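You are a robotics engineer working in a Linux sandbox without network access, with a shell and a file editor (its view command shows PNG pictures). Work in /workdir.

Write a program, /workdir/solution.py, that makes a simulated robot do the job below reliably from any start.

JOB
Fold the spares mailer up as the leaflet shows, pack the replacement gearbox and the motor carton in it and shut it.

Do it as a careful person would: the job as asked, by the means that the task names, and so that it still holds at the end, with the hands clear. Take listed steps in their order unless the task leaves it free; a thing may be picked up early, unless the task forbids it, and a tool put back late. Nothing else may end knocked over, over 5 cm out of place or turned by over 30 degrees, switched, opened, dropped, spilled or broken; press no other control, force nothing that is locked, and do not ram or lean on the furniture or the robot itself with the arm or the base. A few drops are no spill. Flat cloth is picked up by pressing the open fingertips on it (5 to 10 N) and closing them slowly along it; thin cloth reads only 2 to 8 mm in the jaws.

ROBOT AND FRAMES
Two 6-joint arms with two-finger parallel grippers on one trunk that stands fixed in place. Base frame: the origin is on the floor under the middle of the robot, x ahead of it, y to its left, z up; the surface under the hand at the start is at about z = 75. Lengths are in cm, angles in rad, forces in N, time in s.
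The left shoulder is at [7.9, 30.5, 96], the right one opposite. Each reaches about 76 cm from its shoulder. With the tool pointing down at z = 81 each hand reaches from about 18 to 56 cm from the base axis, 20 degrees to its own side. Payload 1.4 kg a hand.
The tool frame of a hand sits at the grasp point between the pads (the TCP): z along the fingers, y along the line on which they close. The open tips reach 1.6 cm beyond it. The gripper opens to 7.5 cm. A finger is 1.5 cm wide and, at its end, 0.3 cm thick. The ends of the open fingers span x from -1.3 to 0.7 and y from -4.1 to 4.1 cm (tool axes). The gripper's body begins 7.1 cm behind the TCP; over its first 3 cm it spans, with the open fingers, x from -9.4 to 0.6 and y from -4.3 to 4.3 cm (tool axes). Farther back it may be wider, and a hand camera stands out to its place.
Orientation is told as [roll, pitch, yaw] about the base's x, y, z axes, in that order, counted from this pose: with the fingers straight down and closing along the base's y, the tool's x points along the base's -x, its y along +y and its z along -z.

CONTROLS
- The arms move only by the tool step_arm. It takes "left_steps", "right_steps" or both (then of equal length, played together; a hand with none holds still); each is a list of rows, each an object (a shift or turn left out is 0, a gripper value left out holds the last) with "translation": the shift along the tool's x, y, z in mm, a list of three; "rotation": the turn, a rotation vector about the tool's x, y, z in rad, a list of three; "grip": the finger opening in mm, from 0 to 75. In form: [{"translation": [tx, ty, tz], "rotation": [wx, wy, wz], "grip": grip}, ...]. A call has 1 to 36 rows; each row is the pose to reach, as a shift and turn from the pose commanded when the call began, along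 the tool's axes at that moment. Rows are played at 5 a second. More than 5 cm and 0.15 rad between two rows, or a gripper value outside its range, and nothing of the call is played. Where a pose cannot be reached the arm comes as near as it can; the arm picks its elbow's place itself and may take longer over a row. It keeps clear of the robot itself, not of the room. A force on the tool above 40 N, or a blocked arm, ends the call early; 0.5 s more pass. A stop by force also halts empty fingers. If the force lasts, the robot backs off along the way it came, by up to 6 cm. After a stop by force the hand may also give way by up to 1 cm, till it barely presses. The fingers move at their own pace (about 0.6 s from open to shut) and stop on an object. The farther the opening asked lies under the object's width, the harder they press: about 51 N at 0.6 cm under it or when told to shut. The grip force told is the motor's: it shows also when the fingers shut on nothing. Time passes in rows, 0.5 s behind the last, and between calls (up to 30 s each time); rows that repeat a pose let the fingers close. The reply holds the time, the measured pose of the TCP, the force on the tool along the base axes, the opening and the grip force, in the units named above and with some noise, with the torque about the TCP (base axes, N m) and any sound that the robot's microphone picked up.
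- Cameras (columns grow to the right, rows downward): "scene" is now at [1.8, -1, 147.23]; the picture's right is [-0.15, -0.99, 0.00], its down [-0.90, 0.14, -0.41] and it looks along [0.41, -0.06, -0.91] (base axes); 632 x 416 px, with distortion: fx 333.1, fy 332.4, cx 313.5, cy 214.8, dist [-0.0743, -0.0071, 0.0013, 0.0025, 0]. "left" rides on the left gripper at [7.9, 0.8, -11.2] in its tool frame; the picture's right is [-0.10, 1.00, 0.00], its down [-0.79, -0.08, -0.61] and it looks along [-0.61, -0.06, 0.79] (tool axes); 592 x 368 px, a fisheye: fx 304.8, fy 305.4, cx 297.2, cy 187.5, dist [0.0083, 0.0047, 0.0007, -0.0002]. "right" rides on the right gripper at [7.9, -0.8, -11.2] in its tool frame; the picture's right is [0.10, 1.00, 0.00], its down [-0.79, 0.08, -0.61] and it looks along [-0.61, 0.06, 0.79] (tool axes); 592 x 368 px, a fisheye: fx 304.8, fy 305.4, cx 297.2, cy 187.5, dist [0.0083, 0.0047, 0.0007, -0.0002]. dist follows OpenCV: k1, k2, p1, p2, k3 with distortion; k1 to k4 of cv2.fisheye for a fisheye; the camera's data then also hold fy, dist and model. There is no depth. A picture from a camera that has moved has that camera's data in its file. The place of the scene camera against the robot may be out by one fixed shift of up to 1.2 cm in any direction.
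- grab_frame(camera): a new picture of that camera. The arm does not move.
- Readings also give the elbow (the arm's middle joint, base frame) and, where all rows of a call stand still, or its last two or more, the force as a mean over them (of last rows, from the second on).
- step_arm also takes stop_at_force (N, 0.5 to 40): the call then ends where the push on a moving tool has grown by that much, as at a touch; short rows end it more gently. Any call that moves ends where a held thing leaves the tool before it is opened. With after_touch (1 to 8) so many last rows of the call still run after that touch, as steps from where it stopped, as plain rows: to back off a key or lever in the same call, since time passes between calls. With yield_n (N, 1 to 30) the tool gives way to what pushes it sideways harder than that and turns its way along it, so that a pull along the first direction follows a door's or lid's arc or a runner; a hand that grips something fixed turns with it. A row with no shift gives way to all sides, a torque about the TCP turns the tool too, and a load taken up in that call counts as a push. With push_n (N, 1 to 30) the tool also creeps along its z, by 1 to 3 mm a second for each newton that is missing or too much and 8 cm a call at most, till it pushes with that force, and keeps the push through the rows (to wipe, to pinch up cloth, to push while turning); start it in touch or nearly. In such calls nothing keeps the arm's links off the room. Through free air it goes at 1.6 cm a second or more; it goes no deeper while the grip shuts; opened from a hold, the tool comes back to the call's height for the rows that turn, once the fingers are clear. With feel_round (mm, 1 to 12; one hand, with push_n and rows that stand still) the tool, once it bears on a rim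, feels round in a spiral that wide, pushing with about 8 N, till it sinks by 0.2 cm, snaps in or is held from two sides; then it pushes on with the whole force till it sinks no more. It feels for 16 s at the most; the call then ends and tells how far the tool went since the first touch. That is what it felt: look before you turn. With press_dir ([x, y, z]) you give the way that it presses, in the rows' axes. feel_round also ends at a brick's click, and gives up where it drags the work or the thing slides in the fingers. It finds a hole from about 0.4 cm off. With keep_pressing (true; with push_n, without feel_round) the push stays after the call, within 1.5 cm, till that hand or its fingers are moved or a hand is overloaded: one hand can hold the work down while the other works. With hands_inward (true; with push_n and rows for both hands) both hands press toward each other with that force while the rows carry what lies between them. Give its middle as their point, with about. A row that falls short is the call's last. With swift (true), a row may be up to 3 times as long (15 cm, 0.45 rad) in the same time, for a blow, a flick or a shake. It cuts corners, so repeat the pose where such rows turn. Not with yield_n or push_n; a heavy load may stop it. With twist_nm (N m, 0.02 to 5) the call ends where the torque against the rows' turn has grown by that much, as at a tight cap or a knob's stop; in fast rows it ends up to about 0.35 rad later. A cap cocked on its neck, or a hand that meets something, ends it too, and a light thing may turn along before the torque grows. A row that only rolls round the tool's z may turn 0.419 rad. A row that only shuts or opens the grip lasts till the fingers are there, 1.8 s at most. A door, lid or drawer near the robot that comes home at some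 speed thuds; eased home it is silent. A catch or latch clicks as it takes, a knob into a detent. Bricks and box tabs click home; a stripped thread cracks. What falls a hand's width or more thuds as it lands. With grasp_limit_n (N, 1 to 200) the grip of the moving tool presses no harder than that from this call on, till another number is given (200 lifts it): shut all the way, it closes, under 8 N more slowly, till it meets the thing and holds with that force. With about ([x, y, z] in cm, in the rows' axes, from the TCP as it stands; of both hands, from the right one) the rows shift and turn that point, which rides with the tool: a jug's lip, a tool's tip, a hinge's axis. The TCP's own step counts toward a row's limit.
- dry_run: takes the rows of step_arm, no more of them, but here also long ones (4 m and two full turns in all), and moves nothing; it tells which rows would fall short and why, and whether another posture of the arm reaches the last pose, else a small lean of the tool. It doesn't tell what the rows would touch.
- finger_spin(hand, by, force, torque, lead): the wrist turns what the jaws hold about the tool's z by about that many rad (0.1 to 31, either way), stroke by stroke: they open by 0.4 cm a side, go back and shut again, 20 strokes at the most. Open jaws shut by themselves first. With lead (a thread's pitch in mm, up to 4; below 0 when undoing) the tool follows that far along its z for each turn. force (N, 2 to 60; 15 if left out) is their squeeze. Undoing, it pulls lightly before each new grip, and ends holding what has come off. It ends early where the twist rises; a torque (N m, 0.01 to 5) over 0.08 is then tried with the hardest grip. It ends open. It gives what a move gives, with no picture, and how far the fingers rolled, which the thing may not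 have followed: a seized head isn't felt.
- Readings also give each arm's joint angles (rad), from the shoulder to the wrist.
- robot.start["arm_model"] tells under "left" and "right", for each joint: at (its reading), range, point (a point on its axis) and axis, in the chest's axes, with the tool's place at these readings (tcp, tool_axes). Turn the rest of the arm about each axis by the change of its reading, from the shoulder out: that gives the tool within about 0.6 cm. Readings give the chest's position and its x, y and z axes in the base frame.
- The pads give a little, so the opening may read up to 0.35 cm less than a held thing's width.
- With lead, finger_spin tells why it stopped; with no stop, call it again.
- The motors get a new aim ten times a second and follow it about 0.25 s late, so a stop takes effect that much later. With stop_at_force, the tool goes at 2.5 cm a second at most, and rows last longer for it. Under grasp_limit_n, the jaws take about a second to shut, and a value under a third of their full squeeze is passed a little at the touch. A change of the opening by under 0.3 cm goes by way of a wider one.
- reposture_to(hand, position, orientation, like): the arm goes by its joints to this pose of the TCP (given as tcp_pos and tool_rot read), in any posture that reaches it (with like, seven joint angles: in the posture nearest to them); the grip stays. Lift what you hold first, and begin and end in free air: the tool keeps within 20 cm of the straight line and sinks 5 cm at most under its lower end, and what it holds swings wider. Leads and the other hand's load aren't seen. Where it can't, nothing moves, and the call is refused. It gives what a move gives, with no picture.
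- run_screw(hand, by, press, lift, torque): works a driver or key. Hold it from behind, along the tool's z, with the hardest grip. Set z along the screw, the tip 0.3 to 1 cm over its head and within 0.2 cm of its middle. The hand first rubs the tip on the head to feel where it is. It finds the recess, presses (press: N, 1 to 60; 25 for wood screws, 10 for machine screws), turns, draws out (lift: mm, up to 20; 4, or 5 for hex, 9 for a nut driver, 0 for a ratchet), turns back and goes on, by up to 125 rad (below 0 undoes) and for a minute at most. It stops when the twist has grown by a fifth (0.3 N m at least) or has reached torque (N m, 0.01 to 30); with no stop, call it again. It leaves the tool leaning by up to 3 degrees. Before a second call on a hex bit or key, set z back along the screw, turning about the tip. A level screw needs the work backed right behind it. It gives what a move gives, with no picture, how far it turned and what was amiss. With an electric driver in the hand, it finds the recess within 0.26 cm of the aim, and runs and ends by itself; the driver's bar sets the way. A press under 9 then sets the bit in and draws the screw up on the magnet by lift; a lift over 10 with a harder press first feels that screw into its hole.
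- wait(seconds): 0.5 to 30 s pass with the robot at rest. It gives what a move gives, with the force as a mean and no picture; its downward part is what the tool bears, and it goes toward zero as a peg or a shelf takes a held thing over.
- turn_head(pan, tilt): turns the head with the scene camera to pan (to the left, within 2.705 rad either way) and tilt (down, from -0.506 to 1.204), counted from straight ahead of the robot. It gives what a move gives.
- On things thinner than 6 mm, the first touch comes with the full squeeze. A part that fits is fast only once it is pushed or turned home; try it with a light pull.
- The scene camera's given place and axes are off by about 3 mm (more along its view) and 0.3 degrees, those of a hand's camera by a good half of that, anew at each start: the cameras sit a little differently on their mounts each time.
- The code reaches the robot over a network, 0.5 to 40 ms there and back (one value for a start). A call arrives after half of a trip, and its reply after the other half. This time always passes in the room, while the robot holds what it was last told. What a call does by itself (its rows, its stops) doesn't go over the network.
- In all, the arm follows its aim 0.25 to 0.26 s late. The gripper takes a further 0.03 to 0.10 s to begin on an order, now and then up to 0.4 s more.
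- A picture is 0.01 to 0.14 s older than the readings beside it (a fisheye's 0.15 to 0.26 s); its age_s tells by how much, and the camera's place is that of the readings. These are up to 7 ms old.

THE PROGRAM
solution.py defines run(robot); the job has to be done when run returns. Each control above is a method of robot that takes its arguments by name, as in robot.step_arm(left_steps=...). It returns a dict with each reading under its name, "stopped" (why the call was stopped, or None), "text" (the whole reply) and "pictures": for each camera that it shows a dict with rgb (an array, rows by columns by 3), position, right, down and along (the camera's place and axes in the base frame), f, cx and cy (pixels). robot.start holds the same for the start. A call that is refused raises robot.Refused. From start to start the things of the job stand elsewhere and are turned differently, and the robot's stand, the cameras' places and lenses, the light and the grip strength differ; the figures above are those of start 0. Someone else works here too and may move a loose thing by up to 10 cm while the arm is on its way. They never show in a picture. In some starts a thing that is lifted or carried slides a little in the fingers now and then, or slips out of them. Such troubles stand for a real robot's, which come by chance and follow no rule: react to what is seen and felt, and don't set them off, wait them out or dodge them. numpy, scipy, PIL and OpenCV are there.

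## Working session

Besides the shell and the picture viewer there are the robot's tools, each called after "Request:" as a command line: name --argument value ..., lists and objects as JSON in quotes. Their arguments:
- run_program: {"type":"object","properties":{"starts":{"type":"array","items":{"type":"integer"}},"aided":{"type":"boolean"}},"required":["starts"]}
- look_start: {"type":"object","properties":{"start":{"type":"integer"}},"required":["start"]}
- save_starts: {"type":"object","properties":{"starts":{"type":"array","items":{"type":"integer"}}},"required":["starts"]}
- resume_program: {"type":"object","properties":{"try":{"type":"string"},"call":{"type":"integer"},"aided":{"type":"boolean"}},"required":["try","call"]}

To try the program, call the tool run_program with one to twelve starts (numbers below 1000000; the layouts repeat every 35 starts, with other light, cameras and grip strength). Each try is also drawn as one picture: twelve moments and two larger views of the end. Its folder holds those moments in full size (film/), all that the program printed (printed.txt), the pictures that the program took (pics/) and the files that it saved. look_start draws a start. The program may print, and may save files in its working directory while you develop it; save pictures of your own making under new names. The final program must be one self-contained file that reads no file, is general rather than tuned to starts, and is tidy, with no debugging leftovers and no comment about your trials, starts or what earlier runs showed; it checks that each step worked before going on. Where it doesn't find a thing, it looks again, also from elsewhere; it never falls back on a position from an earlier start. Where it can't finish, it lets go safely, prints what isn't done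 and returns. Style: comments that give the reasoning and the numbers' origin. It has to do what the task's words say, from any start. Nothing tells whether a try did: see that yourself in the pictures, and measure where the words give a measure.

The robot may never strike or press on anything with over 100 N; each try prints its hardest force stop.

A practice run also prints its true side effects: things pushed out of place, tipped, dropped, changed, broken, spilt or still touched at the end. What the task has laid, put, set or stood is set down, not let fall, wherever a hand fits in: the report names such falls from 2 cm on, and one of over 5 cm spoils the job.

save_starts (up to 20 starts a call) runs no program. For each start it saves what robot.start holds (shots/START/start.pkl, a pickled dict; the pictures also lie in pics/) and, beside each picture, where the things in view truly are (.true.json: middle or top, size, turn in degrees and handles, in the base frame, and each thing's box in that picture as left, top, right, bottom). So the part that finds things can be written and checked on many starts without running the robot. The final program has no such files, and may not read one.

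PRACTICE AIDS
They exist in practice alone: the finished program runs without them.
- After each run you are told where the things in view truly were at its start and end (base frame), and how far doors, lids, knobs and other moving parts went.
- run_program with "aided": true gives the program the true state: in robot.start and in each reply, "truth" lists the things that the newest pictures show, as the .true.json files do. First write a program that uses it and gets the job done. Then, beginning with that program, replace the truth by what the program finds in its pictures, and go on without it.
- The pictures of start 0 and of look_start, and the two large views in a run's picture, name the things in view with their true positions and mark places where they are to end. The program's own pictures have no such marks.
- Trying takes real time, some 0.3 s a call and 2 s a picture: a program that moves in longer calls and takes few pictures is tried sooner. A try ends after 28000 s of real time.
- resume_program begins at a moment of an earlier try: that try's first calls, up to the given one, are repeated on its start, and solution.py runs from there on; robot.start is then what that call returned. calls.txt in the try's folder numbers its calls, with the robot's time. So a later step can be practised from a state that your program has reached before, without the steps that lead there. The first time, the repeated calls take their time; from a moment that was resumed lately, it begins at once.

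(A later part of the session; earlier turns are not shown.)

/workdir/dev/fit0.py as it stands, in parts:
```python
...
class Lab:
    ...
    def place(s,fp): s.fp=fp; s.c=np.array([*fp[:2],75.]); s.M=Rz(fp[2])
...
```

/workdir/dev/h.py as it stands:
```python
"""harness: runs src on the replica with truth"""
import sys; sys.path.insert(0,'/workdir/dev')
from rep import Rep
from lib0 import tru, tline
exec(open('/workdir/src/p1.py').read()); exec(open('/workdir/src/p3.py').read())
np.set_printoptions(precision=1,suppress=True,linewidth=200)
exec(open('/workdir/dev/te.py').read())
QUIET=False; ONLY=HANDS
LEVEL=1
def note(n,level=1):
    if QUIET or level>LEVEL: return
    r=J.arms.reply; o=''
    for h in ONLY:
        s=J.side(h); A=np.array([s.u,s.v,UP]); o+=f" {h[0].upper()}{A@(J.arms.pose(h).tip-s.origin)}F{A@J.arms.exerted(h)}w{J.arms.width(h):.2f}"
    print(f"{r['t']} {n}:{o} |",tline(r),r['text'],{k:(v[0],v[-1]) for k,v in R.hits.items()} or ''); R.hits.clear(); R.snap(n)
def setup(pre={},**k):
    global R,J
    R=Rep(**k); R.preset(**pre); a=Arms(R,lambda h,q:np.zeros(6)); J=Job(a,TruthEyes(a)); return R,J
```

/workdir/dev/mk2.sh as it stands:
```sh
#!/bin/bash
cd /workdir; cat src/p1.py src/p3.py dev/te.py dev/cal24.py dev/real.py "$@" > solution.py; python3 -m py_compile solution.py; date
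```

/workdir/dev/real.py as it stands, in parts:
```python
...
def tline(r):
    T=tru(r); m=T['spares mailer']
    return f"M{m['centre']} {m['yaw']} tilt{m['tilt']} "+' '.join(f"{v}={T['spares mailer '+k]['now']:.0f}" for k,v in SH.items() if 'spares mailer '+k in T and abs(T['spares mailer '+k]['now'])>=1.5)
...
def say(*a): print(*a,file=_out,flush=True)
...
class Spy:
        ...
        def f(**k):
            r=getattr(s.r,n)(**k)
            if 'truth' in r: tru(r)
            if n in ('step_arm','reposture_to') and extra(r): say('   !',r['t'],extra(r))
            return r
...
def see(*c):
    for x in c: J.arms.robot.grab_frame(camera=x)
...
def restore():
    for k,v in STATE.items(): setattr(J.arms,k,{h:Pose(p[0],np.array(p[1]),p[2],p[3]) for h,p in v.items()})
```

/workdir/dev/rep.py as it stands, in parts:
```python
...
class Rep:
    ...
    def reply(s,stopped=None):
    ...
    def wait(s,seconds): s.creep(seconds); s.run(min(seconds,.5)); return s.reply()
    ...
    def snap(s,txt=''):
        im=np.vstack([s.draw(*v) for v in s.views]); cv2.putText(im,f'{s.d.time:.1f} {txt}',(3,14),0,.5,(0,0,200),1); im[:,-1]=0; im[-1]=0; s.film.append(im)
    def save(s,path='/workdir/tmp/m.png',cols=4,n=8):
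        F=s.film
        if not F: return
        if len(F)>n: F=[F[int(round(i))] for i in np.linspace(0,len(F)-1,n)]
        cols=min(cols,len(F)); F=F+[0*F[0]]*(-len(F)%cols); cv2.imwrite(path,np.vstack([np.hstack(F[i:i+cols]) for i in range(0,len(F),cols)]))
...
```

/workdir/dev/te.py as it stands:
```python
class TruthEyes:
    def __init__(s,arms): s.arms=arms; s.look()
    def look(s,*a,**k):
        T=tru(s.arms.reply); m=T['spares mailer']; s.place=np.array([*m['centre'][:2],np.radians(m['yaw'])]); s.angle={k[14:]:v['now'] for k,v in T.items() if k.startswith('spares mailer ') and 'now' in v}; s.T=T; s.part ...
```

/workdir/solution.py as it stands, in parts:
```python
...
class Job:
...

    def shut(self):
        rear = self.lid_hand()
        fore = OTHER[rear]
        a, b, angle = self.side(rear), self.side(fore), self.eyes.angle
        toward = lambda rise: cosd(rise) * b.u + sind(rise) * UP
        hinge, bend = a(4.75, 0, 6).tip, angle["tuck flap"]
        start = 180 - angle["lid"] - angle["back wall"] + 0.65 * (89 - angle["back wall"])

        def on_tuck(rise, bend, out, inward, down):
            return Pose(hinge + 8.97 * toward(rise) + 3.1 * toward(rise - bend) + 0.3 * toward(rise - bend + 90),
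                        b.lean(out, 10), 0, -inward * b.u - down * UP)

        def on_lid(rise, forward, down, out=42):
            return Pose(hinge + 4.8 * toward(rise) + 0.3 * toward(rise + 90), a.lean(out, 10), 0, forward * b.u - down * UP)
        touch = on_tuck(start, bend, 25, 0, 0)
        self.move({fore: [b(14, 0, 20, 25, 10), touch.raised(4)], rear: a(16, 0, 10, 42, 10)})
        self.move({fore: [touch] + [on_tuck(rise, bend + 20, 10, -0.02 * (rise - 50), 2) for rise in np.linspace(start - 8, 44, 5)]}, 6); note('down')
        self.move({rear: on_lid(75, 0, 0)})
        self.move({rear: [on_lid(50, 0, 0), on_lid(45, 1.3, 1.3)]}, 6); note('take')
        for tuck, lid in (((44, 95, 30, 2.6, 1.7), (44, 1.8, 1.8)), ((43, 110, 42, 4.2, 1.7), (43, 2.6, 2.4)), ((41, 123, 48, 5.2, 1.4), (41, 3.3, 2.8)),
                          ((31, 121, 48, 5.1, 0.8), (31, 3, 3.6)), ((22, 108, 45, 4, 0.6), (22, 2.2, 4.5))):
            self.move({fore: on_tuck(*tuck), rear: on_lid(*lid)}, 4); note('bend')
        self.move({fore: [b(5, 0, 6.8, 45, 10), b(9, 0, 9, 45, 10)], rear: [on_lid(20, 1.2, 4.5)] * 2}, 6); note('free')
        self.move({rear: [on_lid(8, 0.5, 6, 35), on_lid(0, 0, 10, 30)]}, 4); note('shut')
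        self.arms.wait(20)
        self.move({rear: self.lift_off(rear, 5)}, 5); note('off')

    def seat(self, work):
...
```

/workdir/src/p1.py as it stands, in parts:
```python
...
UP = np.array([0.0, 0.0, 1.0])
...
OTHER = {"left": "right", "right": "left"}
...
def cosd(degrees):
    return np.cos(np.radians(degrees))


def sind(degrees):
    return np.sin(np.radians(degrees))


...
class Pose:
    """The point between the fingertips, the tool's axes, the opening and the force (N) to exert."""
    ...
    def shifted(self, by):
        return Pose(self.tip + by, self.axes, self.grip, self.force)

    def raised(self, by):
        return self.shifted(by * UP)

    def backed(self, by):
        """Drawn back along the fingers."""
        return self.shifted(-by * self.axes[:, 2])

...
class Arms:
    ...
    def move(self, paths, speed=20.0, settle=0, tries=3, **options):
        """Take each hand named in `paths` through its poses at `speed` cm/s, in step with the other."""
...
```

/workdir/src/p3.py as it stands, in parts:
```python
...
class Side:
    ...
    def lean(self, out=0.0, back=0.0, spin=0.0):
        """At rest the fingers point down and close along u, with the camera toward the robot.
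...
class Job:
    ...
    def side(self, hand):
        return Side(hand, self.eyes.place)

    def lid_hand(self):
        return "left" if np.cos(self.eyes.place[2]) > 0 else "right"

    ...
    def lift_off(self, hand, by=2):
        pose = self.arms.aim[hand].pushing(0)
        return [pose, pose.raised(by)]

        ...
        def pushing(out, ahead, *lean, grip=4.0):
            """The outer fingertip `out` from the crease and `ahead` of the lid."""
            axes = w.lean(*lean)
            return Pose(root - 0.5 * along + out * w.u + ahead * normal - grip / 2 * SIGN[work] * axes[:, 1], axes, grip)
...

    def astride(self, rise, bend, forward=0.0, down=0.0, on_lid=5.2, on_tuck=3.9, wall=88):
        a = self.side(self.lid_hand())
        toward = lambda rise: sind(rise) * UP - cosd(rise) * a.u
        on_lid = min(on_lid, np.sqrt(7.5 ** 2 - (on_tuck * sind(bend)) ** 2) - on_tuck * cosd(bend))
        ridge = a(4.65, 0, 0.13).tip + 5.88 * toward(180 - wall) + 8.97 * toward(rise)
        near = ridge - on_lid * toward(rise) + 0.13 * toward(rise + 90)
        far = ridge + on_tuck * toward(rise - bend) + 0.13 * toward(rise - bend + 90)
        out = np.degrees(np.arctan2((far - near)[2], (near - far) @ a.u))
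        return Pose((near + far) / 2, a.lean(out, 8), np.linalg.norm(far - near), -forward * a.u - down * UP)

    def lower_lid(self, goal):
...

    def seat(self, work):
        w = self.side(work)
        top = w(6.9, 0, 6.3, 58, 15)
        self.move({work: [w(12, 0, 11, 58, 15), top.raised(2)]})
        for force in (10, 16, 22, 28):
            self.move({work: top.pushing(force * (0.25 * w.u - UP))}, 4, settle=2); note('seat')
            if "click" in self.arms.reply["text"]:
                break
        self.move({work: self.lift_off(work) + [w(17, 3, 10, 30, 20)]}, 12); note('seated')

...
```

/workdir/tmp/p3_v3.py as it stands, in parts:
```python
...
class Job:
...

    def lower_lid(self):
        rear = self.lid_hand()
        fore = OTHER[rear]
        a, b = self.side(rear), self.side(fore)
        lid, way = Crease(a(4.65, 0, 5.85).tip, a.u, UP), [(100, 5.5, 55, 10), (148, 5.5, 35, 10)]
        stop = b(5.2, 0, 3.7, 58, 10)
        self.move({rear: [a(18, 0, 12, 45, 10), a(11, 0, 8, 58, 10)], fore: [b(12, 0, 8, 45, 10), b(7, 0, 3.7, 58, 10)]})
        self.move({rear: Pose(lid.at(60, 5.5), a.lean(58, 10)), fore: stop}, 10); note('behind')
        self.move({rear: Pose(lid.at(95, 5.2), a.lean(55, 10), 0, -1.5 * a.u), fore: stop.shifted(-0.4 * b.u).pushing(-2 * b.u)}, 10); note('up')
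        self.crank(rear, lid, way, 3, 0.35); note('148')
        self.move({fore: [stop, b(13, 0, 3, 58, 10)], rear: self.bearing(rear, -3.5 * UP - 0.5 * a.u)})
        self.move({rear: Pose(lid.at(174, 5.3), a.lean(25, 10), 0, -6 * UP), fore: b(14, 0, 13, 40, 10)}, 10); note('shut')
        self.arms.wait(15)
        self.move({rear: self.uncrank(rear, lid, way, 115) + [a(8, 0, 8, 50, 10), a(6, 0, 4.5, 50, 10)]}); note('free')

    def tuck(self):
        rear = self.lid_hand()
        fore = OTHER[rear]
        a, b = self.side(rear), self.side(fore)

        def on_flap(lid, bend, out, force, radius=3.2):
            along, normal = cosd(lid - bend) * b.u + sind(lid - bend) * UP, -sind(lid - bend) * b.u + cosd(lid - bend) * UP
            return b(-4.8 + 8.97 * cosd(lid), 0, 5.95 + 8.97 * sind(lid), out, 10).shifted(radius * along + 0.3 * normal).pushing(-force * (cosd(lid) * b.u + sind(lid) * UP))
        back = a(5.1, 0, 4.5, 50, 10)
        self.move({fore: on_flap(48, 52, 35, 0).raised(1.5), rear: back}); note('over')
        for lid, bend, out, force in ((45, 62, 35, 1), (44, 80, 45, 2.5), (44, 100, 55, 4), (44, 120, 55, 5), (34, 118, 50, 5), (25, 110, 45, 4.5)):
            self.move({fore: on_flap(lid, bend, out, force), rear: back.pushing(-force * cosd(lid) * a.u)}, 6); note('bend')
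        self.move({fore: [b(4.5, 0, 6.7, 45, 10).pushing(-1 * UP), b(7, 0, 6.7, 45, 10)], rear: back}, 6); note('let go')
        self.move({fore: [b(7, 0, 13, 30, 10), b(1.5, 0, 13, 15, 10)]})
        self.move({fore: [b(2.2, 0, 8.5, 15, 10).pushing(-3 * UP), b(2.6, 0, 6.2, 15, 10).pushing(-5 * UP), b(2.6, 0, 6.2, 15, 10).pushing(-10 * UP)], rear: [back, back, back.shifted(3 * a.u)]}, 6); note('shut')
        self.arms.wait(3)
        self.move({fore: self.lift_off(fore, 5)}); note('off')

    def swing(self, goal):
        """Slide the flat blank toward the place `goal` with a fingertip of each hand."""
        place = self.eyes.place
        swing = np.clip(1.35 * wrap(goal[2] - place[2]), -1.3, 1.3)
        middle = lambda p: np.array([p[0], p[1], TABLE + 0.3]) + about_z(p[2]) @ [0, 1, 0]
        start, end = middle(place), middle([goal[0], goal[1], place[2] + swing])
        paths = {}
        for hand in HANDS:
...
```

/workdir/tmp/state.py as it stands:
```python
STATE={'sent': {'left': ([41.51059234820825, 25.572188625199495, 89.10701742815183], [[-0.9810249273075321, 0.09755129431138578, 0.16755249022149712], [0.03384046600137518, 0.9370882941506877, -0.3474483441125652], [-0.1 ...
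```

View /workdir/tmp/m.png

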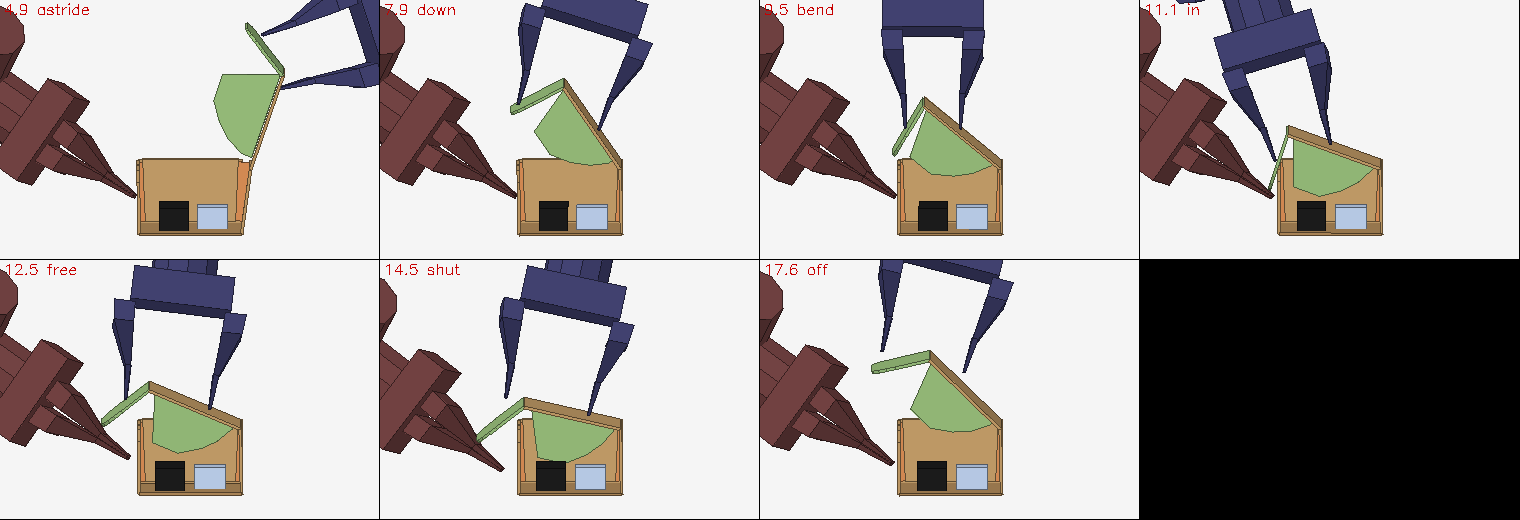

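```bash
cd /workdir && python3 - <<'E'
s=open('/workdir/src/p3.py').read()
a=s.index("    def astride(self"); b=s.index("    def seat(self")
s=s[:a]+'''    def shut(self):
        rear = self.lid_hand()
        fore = OTHER[rear]
        a, b, angle = self.side(rear), self.side(fore), self.eyes.angle
        toward = lambda rise: cosd(rise) * b.u + sind(rise) * UP
        start, rest = 180 - angle["lid"] - angle["back wall"], angle["tuck flap"]

        def astride(rise, bend, forward=0.0, down=0.0, wall=89):
            ridge = a(4.65, 0, 0.13).tip + 5.88 * toward(180 - wall) + 8.97 * toward(rise)
            near = ridge - 4.4 * toward(rise) + 0.13 * toward(rise + 90)
            far = ridge + 3.9 * toward(rise - bend) + 0.13 * toward(rise - bend + 90)
            out = np.degrees(np.arctan2((far - near)[2], (far - near) @ b.u))
            return Pose((near + far) / 2, a.lean(out, 8), min(np.linalg.norm(far - near), 7.5), forward * b.u - down * UP)
        first = astride(start, rest, 0, 0, angle["back wall"])
        stop = b(4.9, 0, 3, 55, 10)
        self.move({fore: [b(14, 0, 8, 55, 10), stop.shifted(2 * b.u)], rear: [first.backed(8), first.backed(4)]})
        self.move({fore: stop, rear: first}, 6); note('astride')
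        way = [(start - 12, rest + 15, 2, 1.5), (80, 92, 3, 3), (68, 110, 2, 4), (56, 122, 1, 4), (46, 124, 0, 4)]
        self.move({rear: [astride(*row) for row in way], fore: [stop.pushing(-0.5 * row[2] * b.u) for row in way]}, 5); note('down')
        self.move({rear: [astride(35, 122, 0, 4), astride(27, 112, 0, 4)], fore: stop.backed(4)}, 4, settle=1); note('in')
        press = lambda rise, out, down: Pose(a(4.75, 0, 6.15).tip + 4.6 * toward(rise) + 3.5 * toward(out), a.lean(out, 8), 7, -down * UP)
        self.move({rear: [astride(25, 95, 0, 4), astride(24, 75, 0, 4), press(22, 10, 4)]}, 4); note('free')
        self.move({rear: [press(10, 15, 5), press(0, 15, 10)]}, 4, settle=2); note('shut')
        self.arms.wait(20)
        self.move({rear: self.lift_off(rear, 5)}, 5); note('off')

'''+s[b:]
open('/workdir/src/p3.py','w').write(s)
E
cat > tmp/t3.py <<'E'
exec(open('/workdir/dev/h.py').read())
R,J=setup(pose=(38,6,0),mu=(float(sys.argv[2]),.45,.5),items=((38,4.5,0),(38,8,0)),pre=dict(F=(86,89),B=(82,82),LID=-8,T=float(sys.argv[1]),lfe=(85,89),rfe=(85,89),lbe=(80,89),rbe=(80,89),lo=(48,90),ro=(48,90),lt=(48,90),rt=(48,90),li=(55,90),ri=(55,90),lw=86,rw=96)); R.views=[(90,3,380,260,11,(0,0,9))]; R.hide=['right ']
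if len(sys.argv)>3: J.eyes.angle['lid']+=float(sys.argv[3]); J.eyes.angle['tuck flap']+=float(sys.argv[4]); J.eyes.place[1]+=float(sys.argv[5])
J.shut(); R.save(n=12,cols=3)
E
for a in "45 .45" "57 .3" "57 .45"; do echo $a; python3 tmp/t3.py $a | dev/f.sh | tail -n +2; done
```

```text
45 .45
8.7 down: L -1.8 -0.2 8.7 F 2 0 -2 w4.16 | M 38.2 7.7 0 B=91 LID=65 T=61 lw=88
10.9 in: L -2.4 -0.2 6.5 F 1 0 -2 w4.88 R 8. 0.5 5.1 F 2 1 1 | LID=78 T=58
12.5 free: L -2.1 0.3 7.9 F -2 0 -3 w7.00 | LID=74 T=48
14.5 shut: L -2.4 0.4 7.1 F -2 0 -12 w6.98 | F=91 LID=87 T=42 lw=90
17.4 off: L -3.1 -0.1 11.8 F 0 0 1 w7.00 | LID=52 T=44
57 .3
8.5 down: L -2. -0.2 8.9 F 3 0 -3 w4.16 | M 38.1 6.8 0 B=91 LID=60 T=80 lw=88
10.7 in: L -2.4 -0.2 6.7 F 2 0 -3 w4.89 R 8. 0.5 5.1 F 2 1 1 | LID=75 T=75
12.3 free: L -1.7 0.5 7.9 F -2 0 -3 w7.00 | LID=69 T=60
14.3 shut: L -1.9 0.6 7.1 F -3 0 -13 w6.99 | F=91 LID=86 T=55 lw=90
17.2 off: L -3.1 -0.2 11.8 F 0 0 1 w7.00 | LID=52
57 .45
8.5 down: L -2. -0.1 8.9 F 3 0 -3 w4.16 | M 38.1 6.8 0 B=91 LID=61 T=80 lw=88
10.7 in: L -2.4 -0.1 6.7 F 2 0 -3 w4.89 R 8. 0.5 5.1 F 2 1 1 | LID=75 T=75
12.3 free: L -2. 0.3 8. F -2 0 -3 w7.00 | LID=70 T=60
14.3 shut: L -2.2 0.4 7.1 F -3 0 -12 w6.99 | F=91 LID=86 T=54 lw=90
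17.2 off: L -3.1 -0.2 11.8 F 0 0 1 w7.00 | LID=52 T=56
```

View /workdir/tmp/m.png

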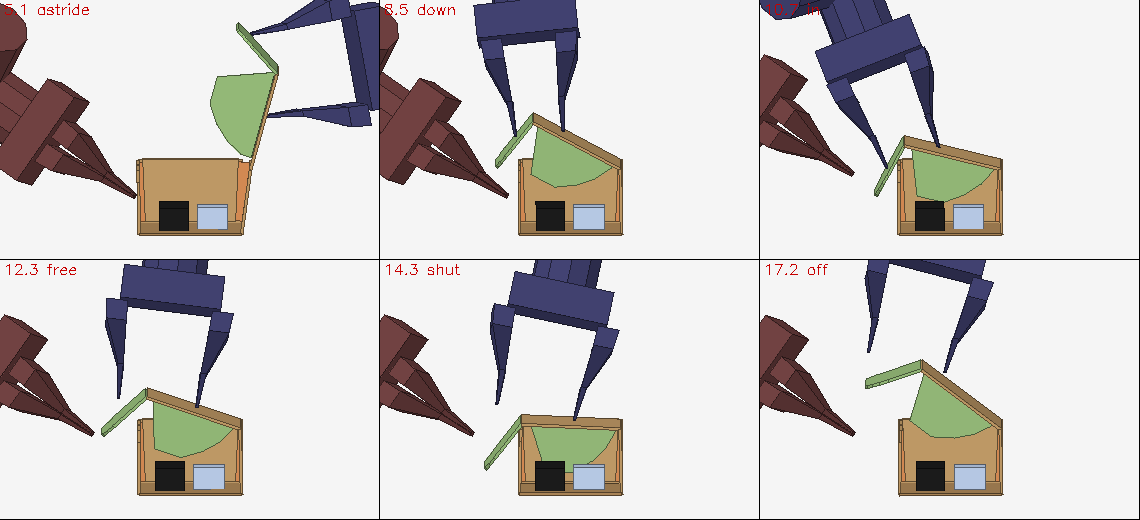

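```bash
cd /workdir && cat >> dev/h.py <<'E'
def contacts():
    o=[]; f=np.zeros(6); import mujoco; D={}
    for i,c in enumerate(R.d.contact):
        n=[R.m.body(R.m.geom_bodyid[g]).name or 'f%d'%R.m.geom_bodyid[g] for g in c.geom]
        if not any(x[0]=='f' and x[1].isdigit() for x in n): continue
        mujoco.mj_contactForce(R.m,R.d,i,f); D[(*n,round(c.friction[0],2))]=D.get((*n,round(c.friction[0],2)),0)+np.array([f[0],np.hypot(f[1],f[2])])
    return ' '.join(f'{k[0]}/{k[1]}/{k[2]}:{v}' for k,v in D.items())
E
cat > tmp/b.py <<'E'
s=open('/workdir/tmp/t3.py').read().split('J.shut')[0]
import sys
exec(s)
run0=R.run
def run(T,qt=None):
    run0(T,qt)
    if 5<R.d.time<8.4: print(round(R.d.time,1),tline(R.reply()).split('lfe')[0],contacts()); R.snap()
R.run=run; QUIET=True
J.shut(); R.save(n=8)
E
python3 tmp/b.py 57 .45
```

```text
5.1 M[38.0, 6.0, 75.13] -0.0 tilt0 F=89 B=82 LID=-8 T=57  
5.3 M[38.0, 5.99, 75.13] -0.0 tilt0 F=89 B=82 LID=-4 T=58  front wall/f34/0.45:[0.6 0.3] lid/f26/0.45:[0.6 0.3] tuck flap/f27/0.45:[0.4 0.2]
5.5 M[38.0, 5.99, 75.13] -0.0 tilt0 F=89 B=86 LID=-3 T=60  front wall/f34/0.45:[1.  0.5] tuck flap/f27/0.45:[0.6 0.3]
5.7 M[38.0, 5.99, 75.13] 0.0 tilt0 F=89 B=90 LID=-1 T=63  front wall/f34/0.45:[0.9 0.4] tuck flap/f27/0.45:[0.8 0.4]
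5.9 M[38.0, 6.0, 75.13] 0.1 tilt0 F=89 B=91 LID=2 T=67  front wall/f34/0.45:[1.1 0.5] tuck flap/f27/0.45:[1.4 0.3]
6.1 M[37.99, 6.0, 75.13] 0.1 tilt0 F=89 B=91 LID=7 T=70  front wall/f34/0.45:[1.2 0.4] tuck flap/f27/0.45:[1.7 0.5]
6.3 M[37.99, 6.01, 75.13] 0.1 tilt0 F=89 B=91 LID=11 T=73  front wall/f34/0.45:[1.3 0.3] tuck flap/f27/0.45:[1.9 0.7]
6.5 M[37.99, 6.01, 75.13] 0.1 tilt0 F=90 B=91 LID=15 T=74  front wall/f34/0.45:[1.4 0.2] lid/f26/0.45:[0.5 0.2] tuck flap/f27/0.45:[1.8 0.8]
6.7 M[37.99, 6.01, 75.13] 0.1 tilt0 F=90 B=91 LID=20 T=78  front wall/f34/0.45:[0.3 0.1] tuck flap/f27/0.45:[2.2 1. ]
6.9 M[37.99, 6.01, 75.13] 0.1 tilt0 F=90 B=91 LID=26 T=78  front wall/f34/0.45:[1.3 0.6] lid/f26/0.45:[0.2 0.1] tuck flap/f27/0.45:[2.5 0.9]
7.1 M[37.99, 6.01, 75.13] 0.1 tilt0 F=90 B=91 LID=31 T=78  front wall/f34/0.45:[1.3 0.6] tuck flap/f27/0.45:[2.8 0.9]
7.3 M[37.99, 6.01, 75.14] 0.1 tilt0 F=90 B=91 LID=38 T=82  front wall/f34/0.45:[0.8 0.4] tuck flap/f27/0.45:[3.  1.2]
7.5 M[37.99, 6.01, 75.14] 0.1 tilt0 F=90 B=91 LID=43 T=82  front wall/f34/0.45:[0.5 0.2] tuck flap/f27/0.45:[3.2 1.2]
7.7 M[38.0, 6.02, 75.13] 0.1 tilt0 F=90 B=91 LID=48 T=82  tuck flap/f27/0.45:[3.3 1.2]
7.9 M[38.01, 6.05, 75.13] 0.1 tilt0 F=90 B=91 LID=52 T=83  tuck flap/f27/0.45:[3.5 1.3]
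8.1 M[38.06, 6.24, 75.13] 0.2 tilt0 F=90 B=91 LID=58 T=82  lid/f26/0.45:[0.8 0.4] tuck flap/f27/0.45:[3.1 0.8]
```

View /workdir/tmp/m.png

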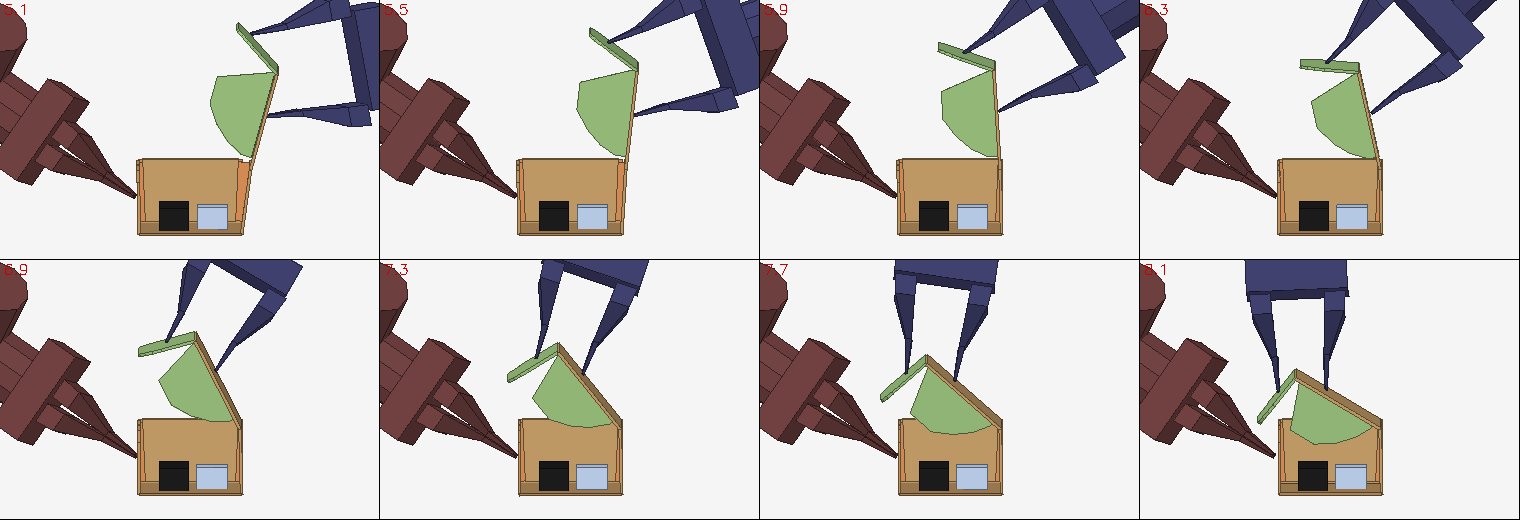

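```bash
cd /workdir && python3 - <<'E'
s=open('/workdir/src/p3.py').read()
s=s.replace("way = [(start - 12, rest + 15, 2, 1.5), (80, 92, 3, 3), (68, 110, 2, 4), (56, 122, 1, 4), (46, 124, 0, 4)]","way = [(start - 10, rest + 15, 1.5, 2), (86, 92, 1, 4), (82, 110, 0, 5.5), (78, 125, -0.5, 6), (62, 125, -1.2, 5.5), (46, 125, -2, 5)]")
s=s.replace("[astride(35, 122, 0, 4), astride(27, 112, 0, 4)]","[astride(35, 122, -2.3, 4.5), astride(27, 112, -2, 4)]").replace("-0.5 * row[2] * b.u","-0.5 * max(row[2], 0) * b.u")
open('/workdir/src/p3.py','w').write(s)
E
time python3 tmp/b.py 57 .45; for a in "45 .45" "57 .3" "57 .45"; do echo $a; python3 tmp/t3.py $a | dev/f.sh | tail -n +2; done
```

```text
5.1 M[38.0, 6.0, 75.13] -0.0 tilt0 F=89 B=82 LID=-8 T=57  
5.3 M[38.0, 5.99, 75.13] 0.0 tilt0 F=89 B=82 LID=-4 T=59  lid/f26/0.45:[0.6 0.3] tuck flap/f27/0.45:[0.3 0.1]
5.5 M[38.0, 5.99, 75.13] -0.0 tilt0 F=89 B=85 LID=-3 T=61  front wall/f34/0.45:[0.8 0.3] tuck flap/f27/0.45:[0.7 0.3]
5.7 M[38.0, 5.99, 75.13] 0.0 tilt0 F=89 B=88 LID=-2 T=65  front wall/f34/0.45:[0.9 0.4] tuck flap/f27/0.45:[1.1 0.5]
5.9 M[38.0, 6.0, 75.13] 0.0 tilt0 F=89 B=91 T=71  front wall/f34/0.45:[0.6 0.2] tuck flap/f27/0.45:[1.9 0.4]
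6.1 M[38.0, 6.0, 75.13] 0.1 tilt0 F=89 B=91 LID=4 T=76  front wall/f34/0.45:[0.6 0.3] tuck flap/f27/0.45:[2.5 0.2]
6.3 M[37.99, 6.0, 75.13] 0.1 tilt0 F=89 B=91 LID=8 T=82  front wall/f34/0.45:[0.3 0.2] tuck flap/f27/0.45:[3.  0.4]
6.5 M[37.99, 6.0, 75.13] 0.1 tilt0 F=89 B=91 LID=12 T=93  tuck flap/f27/0.45:[4.3 0.8]
6.7 M[37.99, 6.01, 75.13] 0.1 tilt0 F=89 B=91 LID=15 T=95  tuck flap/f27/0.45:[4.7 1.1]
6.9 M[37.99, 6.01, 75.13] 0.1 tilt0 F=89 B=91 LID=16 T=106  tuck flap/f27/0.45:[4.7 1.6] tuck flap/f27/1.1:[0.5 0.5]
7.1 M[37.99, 6.01, 75.13] 0.1 tilt0 F=89 B=91 LID=20 T=107  front wall/f34/0.45:[0.1 0.1] tuck flap/f27/0.45:[5.  1.5] tuck flap/f27/1.1:[0.7 0.7]
7.3 M[37.99, 6.02, 75.13] 0.1 tilt0 F=89 B=91 LID=25 T=107  tuck flap/f27/0.45:[4.6 1.7] tuck flap/f27/1.1:[0.6 0.6]
7.5 M[37.99, 6.06, 75.13] 0.1 tilt0 F=89 B=91 LID=31 T=107  tuck flap/f27/0.45:[4.5 1.7] tuck flap/f27/1.1:[0.5 0.6]
7.7 M[38.0, 6.12, 75.13] 0.1 tilt0 F=89 B=91 LID=36 T=106  lid/f26/0.45:[0.9 0.4] tuck flap/f27/0.45:[4.6 1.1] tuck flap/f27/1.1:[0.5 0.6]
7.9 M[38.0, 6.18, 75.13] 0.1 tilt0 F=89 B=91 LID=42 T=106  lid/f26/0.45:[1.7 0.5] tuck flap/f27/0.45:[4.7 0.8] tuck flap/f27/1.1:[0.6 0.6]
8.1 M[38.01, 6.26, 75.13] 0.1 tilt0 F=89 B=91 LID=48 T=106  lid/f26/0.45:[2.6 0.7] tuck flap/f27/0.45:[4.6 0.5] tuck flap/f27/1.1:[0.5 0.3]
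8.3 M[38.04, 6.47, 75.14] 0.3 tilt0 F=89 B=91 LID=53 T=106  lid/f26/0.45:[2.6 1. ] tuck flap/f27/0.45:[4.6 0.5] tuck flap/f27/1.1:[0.6 0.3]
45 .45
8.9 down: L -0.4 0. 8.4 F 2 0 -2 w4.09 | M 38.0 9.2 0 B=91 LID=67 T=63 lw=89
11.1 in: L -1. 0. 6.7 F 1 0 -2 w4.88 R 8. 0.5 5.1 F 2 1 1 | LID=76 T=61
13.1 free: L -1.8 0.3 7.8 F -2 0 -2 w7.01 | LID=78 T=48
15.1 shut: L -2.1 0.4 7.1 F -3 0 -12 w6.98 | F=91 LID=87 T=41
18.0 off: L -3. -0.2 11.8 F 0 1 1 w7.00 | LID=56 T=45
57 .3
8.7 down: L -0.9 0. 8.8 F 3 0 -4 w4.12 | M 38.0 7.0 0 B=91 LID=56 T=105 lw=88
10.9 in: L -1.4 -0. 7.2 F 2 0 -4 w4.91 R 8. 0.5 5.1 F 2 1 1 | M 38.0 7.4 0 LID=68 T=91
12.9 free: L -1.7 0.4 8. F -2 0 -4 w7.00 | LID=71 T=61
14.9 shut: L -2.1 0.6 7.1 F -3 0 -13 w6.99 | F=91 LID=86 T=55 lw=90
17.8 off: L -3.1 -0.2 11.8 F 0 0 1 w7.00 | LID=52
57 .45
8.7 down: L -1.1 -0. 8.9 F 4 0 -4 w4.12 | M 38.0 6.9 0 B=91 LID=55 T=103 lw=88
10.9 in: L -1.3 -0. 7. F 2 0 -3 w4.90 R 8. 0.5 5.1 F 2 1 1 | M 38.1 7.7 0 LID=71 T=87
12.9 free: L -2. 0.2 8. F -2 0 -3 w7.00 | LID=73 T=61
14.9 shut: L -2.4 0.3 7.2 F -2 0 -12 w6.98 | F=91 LID=86 T=54 lw=90
17.8 off: L -3.1 -0.2 11.8 F 0 0 1 w7.00 | LID=52 T=56
real	0m6.164s
user	0m6.279s
sys	0m0.066s
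```

```bash
cd /workdir && python3 - <<'E'
s=open('/workdir/src/p3.py').read()
a=s.index("    def shut(self"); b=s.index("    def seat(self")
s=s[:a]+'''    def lower_lid(self):
        rear = self.lid_hand()
        fore = OTHER[rear]
        a, b, angle = self.side(rear), self.side(fore), self.eyes.angle
        toward = lambda rise: cosd(rise) * b.u + sind(rise) * UP
        start, rest = 180 - angle["lid"] - angle["back wall"], angle["tuck flap"]

        def astride(rise, bend, forward=0.0, down=0.0, wall=89):
            ridge = a(4.65, 0, 0.13).tip + 5.88 * toward(180 - wall) + 8.97 * toward(rise)
            near = ridge - 2 * toward(rise) + 0.13 * toward(rise + 90)
            far = ridge + 3.3 * toward(rise - bend) + 0.13 * toward(rise - bend + 90)
            out = np.degrees(np.arctan2((far - near)[2], (far - near) @ b.u))
            span, out = np.linalg.norm(far - near), max(out, 10)
            return Pose(near + span / 2 * toward(out), a.lean(out, 8), span, forward * b.u - down * UP)
        first = astride(start, rest, 0, 0, angle["back wall"])
        stop = b(4.9, 0, 3, 55, 10)
        self.move({fore: [b(14, 0, 8, 55, 10), stop.shifted(2 * b.u)], rear: [first.backed(8), first.backed(4)]})
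        self.move({fore: stop, rear: first}, 6); note('astride')
        way = [(start - 10, rest + 10, 2, 2.5), (75, rest + 15, 2, 3), (60, rest + 15, 1, 3), (45, rest + 12, 0, 3), (26, rest, 0, 3)]
        self.move({rear: [astride(*row) for row in way], fore: [stop.pushing(-b.u)] * 2 + [stop, stop.shifted(3 * b.u), stop.shifted(7 * b.u)]}, 7, settle=2); note('down')
        self.move({rear: [astride(45, rest), astride(62, rest).backed(2), a(12, 0, 12, 60, 8, 7)], fore: [b(13, 0, 5, 50, 10), b(14, 0, 14, 30, 10)]}, 10); note('off')

    def shut(self):
        rear = self.lid_hand()
        fore = OTHER[rear]
        a, b, angle = self.side(rear), self.side(fore), self.eyes.angle
        toward = lambda rise: cosd(rise) * b.u + sind(rise) * UP
        start, rest = 180 - angle["lid"] - angle["back wall"], angle["tuck flap"]

        def on_tuck(rise, bend, out, push):
            normal = toward(rise - bend + 90)
            return Pose(a(4.75, 0, 6).tip + 8.97 * toward(rise) + 4 * toward(rise - bend) + 0.25 * normal, b.lean(out, 8), 0, -push * normal)

        def behind(out, forward=0.0, down=0.0):
            return Pose(a(4.85, 0, 3.6).tip + 3.5 * toward(out), a.lean(out, 8), 7, forward * b.u - down * UP)
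        touch = on_tuck(start, rest, 25, 0)
        self.move({fore: touch.raised(3), rear: behind(66).shifted(3 * a.u)})
        self.move({fore: [touch, on_tuck(start - 10, rest + 12, 25, 1.5)], rear: [behind(66).shifted(2 * a.u), behind(66, 0.5)]}, 5); note('touch')
        for tuck, back in (((44, 88, 32, 2.7), (66, 2)), ((45, 104, 40, 3.8), (66, 3.2)), ((47, 118, 42, 4.5), (66, 4)),
                           ((36, 117, 42, 4.5), (58, 4)), ((26, 110, 42, 4), (44, 4, 2))):
            self.move({fore: on_tuck(*tuck), rear: behind(*back)}, 4); note('bend')
        self.move({fore: [on_tuck(21, 95, 42, 2), b(6, 0, 7.5, 45, 8), b(11, 0, 9, 45, 8)], rear: [behind(39, 2.5, 3.5), behind(39, 1, 3.5)]}, 6); note('free')
        self.move({rear: [behind(30, 0.5, 5), behind(21, 0, 10)]}, 4); note('shut')
        self.arms.wait(20)
        self.move({rear: self.lift_off(rear, 5)}, 5); note('off')

'''+s[b:]
open('/workdir/src/p3.py','w').write(s)
E
cat > tmp/t3.py <<'E'
exec(open('/workdir/dev/h.py').read())
R,J=setup(pose=(39,0,0),mu=(float(sys.argv[2]),.45,.5),items=((39,-1.5,0),(39,2,0)),pre=dict(F=(86,89),B=(82,82),LID=-8,T=float(sys.argv[1]),lfe=(85,89),rfe=(85,89),lbe=(80,89),rbe=(80,89),lo=(48,90),ro=(48,90),lt=(48,90),rt=(48,90),li=(55,90),ri=(55,90),lw=86,rw=96)); R.views=[(90,3,380,260,11,(0,0,9))]; R.hide=['right ']
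J.lower_lid(); J.eyes.look(); J.shut(); R.save(n=12)
E
for a in "42 .45" "57 .45"; do echo $a; python3 tmp/t3.py $a | dev/f.sh | tail -n +2; done
```

```text
42 .45
9.1 down: L -3.2 0. 9.5 F -1 0 -3 w5.07 R 11.9 0.1 2.6 F 2 1 2 | F=91 B=91 LID=60 T=45 lw=88
12.1 off: L 12. -0. 12. F 0 0 0 w7.00 R 14. -0.1 13.9 F 1 0 0 | LID=28
14.9 touch: L 3.5 0.2 7. F -2 -1 -1 w7.00 R 4.9 0.3 13. F -1 0 -2 | LID=40 T=50
16.1 bend: R 5.2 0.3 9.6 F -4 -1 -3 | LID=51 T=76
16.9 bend: L 3.5 0.2 7. F -4 -1 -1 w7.00 R 4.3 0.3 9.1 F -6 -1 -4 | T=96
17.7 bend: R 2.9 0.2 9.6 F -7 -1 -5 | B=89 LID=44 T=114
18.5 bend: L 3.1 0.1 6.8 F -5 0 -2 w7.01 R 2.7 0. 8.6 F -5 -1 -4 | LID=47 T=122
19.5 bend: L 2.3 0.1 6.3 F -4 0 -4 w7.01 R 3.7 0. 6.4 F -4 0 -1 | B=91 LID=60 T=118
21.9 free: L 1.9 0.1 5.9 F 0 0 -4 w7.01 R 10.9 -0.1 8.7 F 1 0 2 | F=82 LID=68 T=99
23.5 shut: L 1.7 0.2 4.6 F 1 0 -10 w7.02 | M 39.0 -0.5 1 LID=91 T=88 lw=90
26.4 off: L 1.5 0. 9.7 F 1 0 1 w7.00 | 
57 .45
8.7 down: L -2.8 0.1 9.5 F -2 0 -4 w4.82 R 11.9 0.1 2.6 F 2 1 2 | B=91 LID=58 T=60 lw=88
11.9 off: L 12. -0. 12. F 0 0 0 w7.00 R 14. -0.1 13.9 F 1 0 0 | LID=26
14.7 touch: L 3.5 0.2 7. F -2 -1 -1 w7.00 R 4.5 0.3 12.2 F -1 0 -2 | LID=37 T=69
15.7 bend: R 4.8 0.3 9.8 F -3 0 -3 | LID=46 T=87
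16.5 bend: L 3.4 0.2 7. F -4 0 -1 w7.00 R 3.8 0.3 9.3 F -5 -1 -3 | LID=44 T=105
17.3 bend: R 2.7 0.2 9.7 F -6 -1 -4 | LID=40 T=118
18.1 bend: L 3. 0.1 6.9 F -5 0 -2 w7.01 R 2.6 0.1 8.6 F -5 -1 -3 | LID=44 T=125
19.1 bend: L 2.3 0.1 6.3 F -4 0 -3 w7.01 R 3.7 0.1 6.3 F -4 0 -1 | LID=60 T=118
21.5 free: L 1.9 0.1 5.9 F 0 0 -4 w7.01 R 10.9 -0.1 8.7 F 1 0 2 | M 39.0 -0.4 1 F=82 LID=67 T=99
23.1 shut: L 1.7 0.2 4.6 F 1 0 -9 w7.02 | LID=91 T=88 lw=90
26.0 off: L 1.5 -0. 9.7 F 1 0 1 w7.00 | 
```

View /workdir/tmp/m.png

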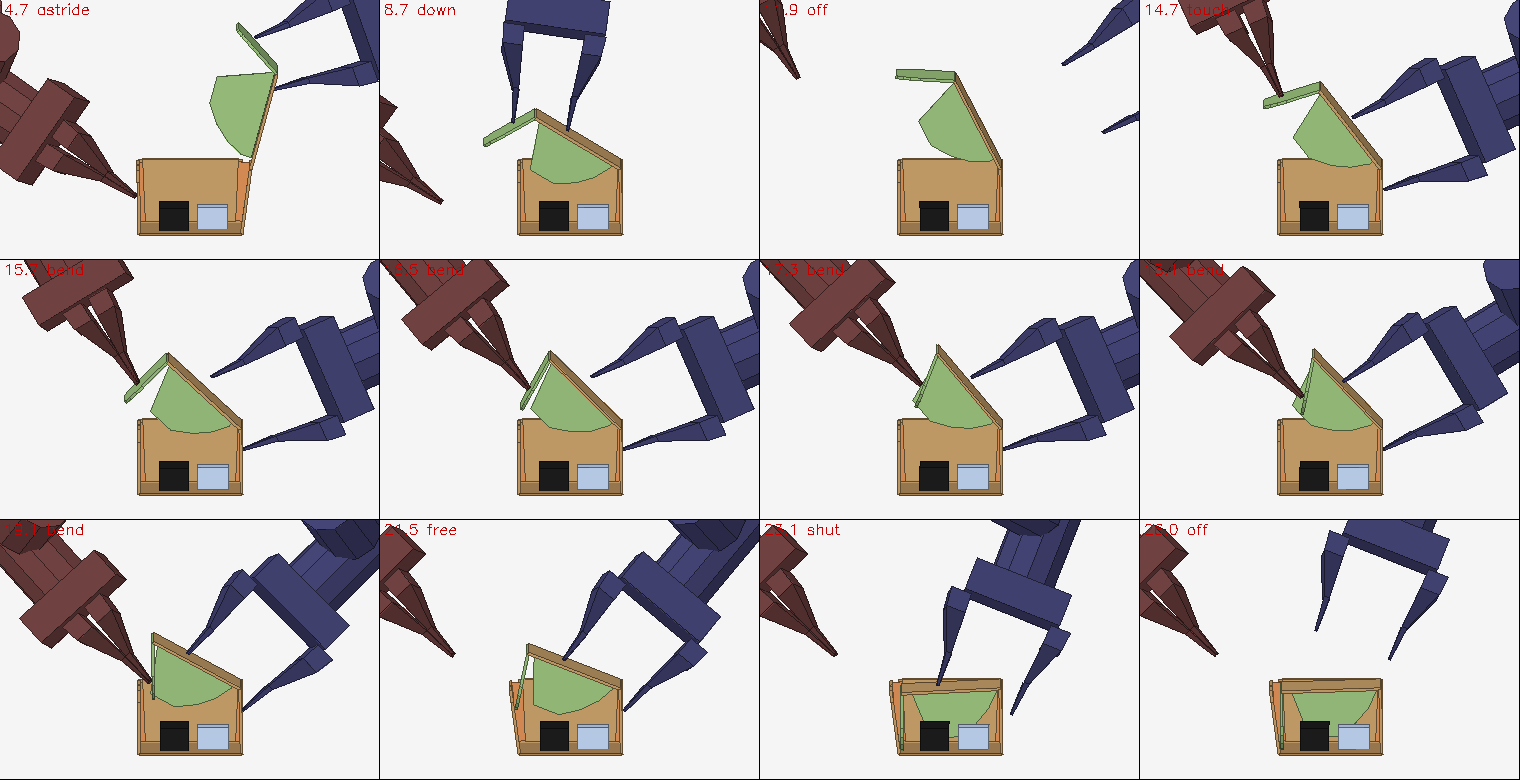

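```bash
cd /workdir && python3 - <<'E'
s=open('/workdir/src/p3.py').read()
s=s.replace('''behind(21, 0, 10)]}, 4); note('shut')
        self.arms.wait(20)
        self.move({rear: self.lift_off(rear, 5)}, 5); note('off')''','''behind(21, 0, 10)], fore: b(7.5, 0, 3.8, 55, 8)}, 4); note('shut')
        front = b(4.9, 0, 3.8, 55, 8)
        self.move({rear: [behind(21, 0, 10), behind(21, 7, 9)], fore: [front, front.pushing(-7 * b.u)]}, 4, settle=1); note('squeeze')
        self.arms.wait(20)
        self.move({rear: [behind(21, 0, 4), behind(21), behind(21).shifted(a.u + 6 * UP)], fore: [front, front.shifted(b.u), b(10, 0, 6, 55, 8)]}, 5); note('off')''')
open('/workdir/src/p3.py','w').write(s)
E
cat > dev/e20.py <<'E'
def run(robot):
    J=setup(robot); look=lambda:(see('scene'),J.eyes.look()); restore(); look()
    global note
    n0=note
    def note(n,l=1):
        if n in ('down','touch','free','off'): see('scene')
        if n in ('free',): see('left')
        n0(n,l)
    try:
        J.lower_lid(); J.eyes.look(); J.shut(); J.arms.wait(10); note('end'); see('left','right')
    except Failed as e: say(e); see('scene')
E
dev/mk2.sh tmp/state.py dev/e20.py
```

```text
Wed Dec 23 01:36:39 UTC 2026
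```

Request:
resume_program --try "047_start24" --call 227 --aided true

```text
start 24: the program ran to its end; ended at 513 s after 26 calls; force stops 0; side effects: none; picture: runs/049_start24/film.png
truly, at the start (base frame, cm): spares mailer middle [37.6, -1.3, 75.1], turned -107.0 degrees; replacement gearbox middle [55.8, 15.9, 76.0], turned 77.0 degrees; spares mailer inside top [38.0, -1.4, 75.3], turned -107.0 degrees; motor carton middle [53.0, -25.1, 76.0], turned 6.0 degrees; spares mailer right inner wall middle [32.2, -18.7, 75.1], turned to -0.0 degrees (shut 90.0, open 0.0); spares mailer left inner wall middle [43.0, 16.2, 75.1], turned to -0.0 degrees (shut 90.0, open 0.0); clipboard middle [45.5, 71.0, 75.9], turned -84.0 degrees; spares mailer left front ear middle [33.6, 11.0, 75.1], turned to -0.0 degrees (shut 90.0, open 0.0); spares mailer right wall top middle [33.2, -15.7, 75.1], turned to -0.0 degrees (shut 90.0, open 0.0); spares mailer left wall top middle [42.1, 13.1, 75.1], turned to -0.0 degrees (shut 90.0, open 0.0); packing box middle [-7.0, 63.0, 79.0], turned 3.0 degrees; spares mailer left outer wall middle [41.1, 10.0, 75.1], turned to -0.0 degrees (shut 90.0, open 0.0); spares mailer right outer wall middle [34.1, -12.6, 75.1], turned to -0.0 degrees (shut 90.0, open 0.0); packing box lid middle [-7.5, 72.0, 89.0], turned to 105.0 degrees (shut 0.0, open 120.0); spares mailer right back ear middle [41.6, -13.5, 75.1], turned to 0.0 degrees (shut 90.0, open 0.0)
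truly, at the end (base frame, cm): spares mailer middle [40.7, 1.6, 75.1], turned 179.0 degrees; spares mailer lid middle [40.7, 1.4, 80.8], turned to 93.6 degrees (shut 90.0, open 0.0); spares mailer front wall middle [40.8, 6.2, 78.1], turned to 91.2 degrees (shut 90.0, open 0.0); spares mailer tuck flap middle [40.8, 5.9, 78.0], turned to 85.8 degrees (shut 90.0, open 0.0); spares mailer back wall middle [40.6, -3.1, 78.1], turned to 89.4 degrees (shut 90.0, open 0.0); spares mailer right wall top middle [32.2, 1.7, 81.1], turned to 78.9 degrees (shut 90.0, open 0.0); spares mailer left wall top middle [49.2, 1.5, 81.1], turned to 78.3 degrees (shut 90.0, open 0.0); spares mailer right lid wing middle [33.0, 1.3, 78.7], turned to 89.0 degrees (shut 90.0, open 0.0); spares mailer right inner wall middle [32.6, 1.7, 78.3], turned to 100.3 degrees (shut 90.0, open 0.0); spares mailer right back ear middle [32.2, -1.0, 78.0], turned to 89.4 degrees (shut 90.0, open 0.0); spares mailer right front ear middle [32.2, 4.3, 77.9], turned to 89.4 degrees (shut 90.0, open 0.0); spares mailer left inner wall middle [48.8, 1.5, 78.3], turned to 100.9 degrees (shut 90.0, open 0.0); spares mailer right outer wall middle [31.9, 1.7, 78.1], turned to 89.6 degrees (shut 90.0, open 0.0); spares mailer left outer wall middle [49.6, 1.5, 78.1], turned to 89.6 degrees (shut 90.0, open 0.0); leaflet middle [81.1, -1.8, 88.3], turned -93.0 degrees
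truly, parts that move: spares mailer right inner wall turns from 90 (shut) to 0 (open) degrees: -0 at the start, -0 to 100.3 on the way, 100.3 at the end; spares mailer left inner wall turns from 90 (shut) to 0 (open) degrees: -0 at the start, -0 to 100.9 on the way, 100.9 at the end; spares mailer left front ear turns from 90 (shut) to 0 (open) degrees: -0 at the start, -0 to 89.4 on the way, 89.4 at the end; spares mailer right wall top turns from 90 (shut) to 0 (open) degrees: -0 at the start, -0 to 78.9 on the way, 78.9 at the end; spares mailer left wall top turns from 90 (shut) to 0 (open) degrees: -0 at the start, -0 to 78.5 on the way, 78.3 at the end; spares mailer left outer wall turns from 90 (shut) to 0 (open) degrees: -0 at the start, -0 to 89.6 on the way, 89.6 at the end; spares mailer right outer wall turns from 90 (shut) to 0 (open) degrees: -0 at the start, -0 to 89.6 on the way, 89.6 at the end; packing box lid turns from 0 (shut) to 120 (open) degrees: 105 at the start, 105 to 105 on the way, 105 at the end
```

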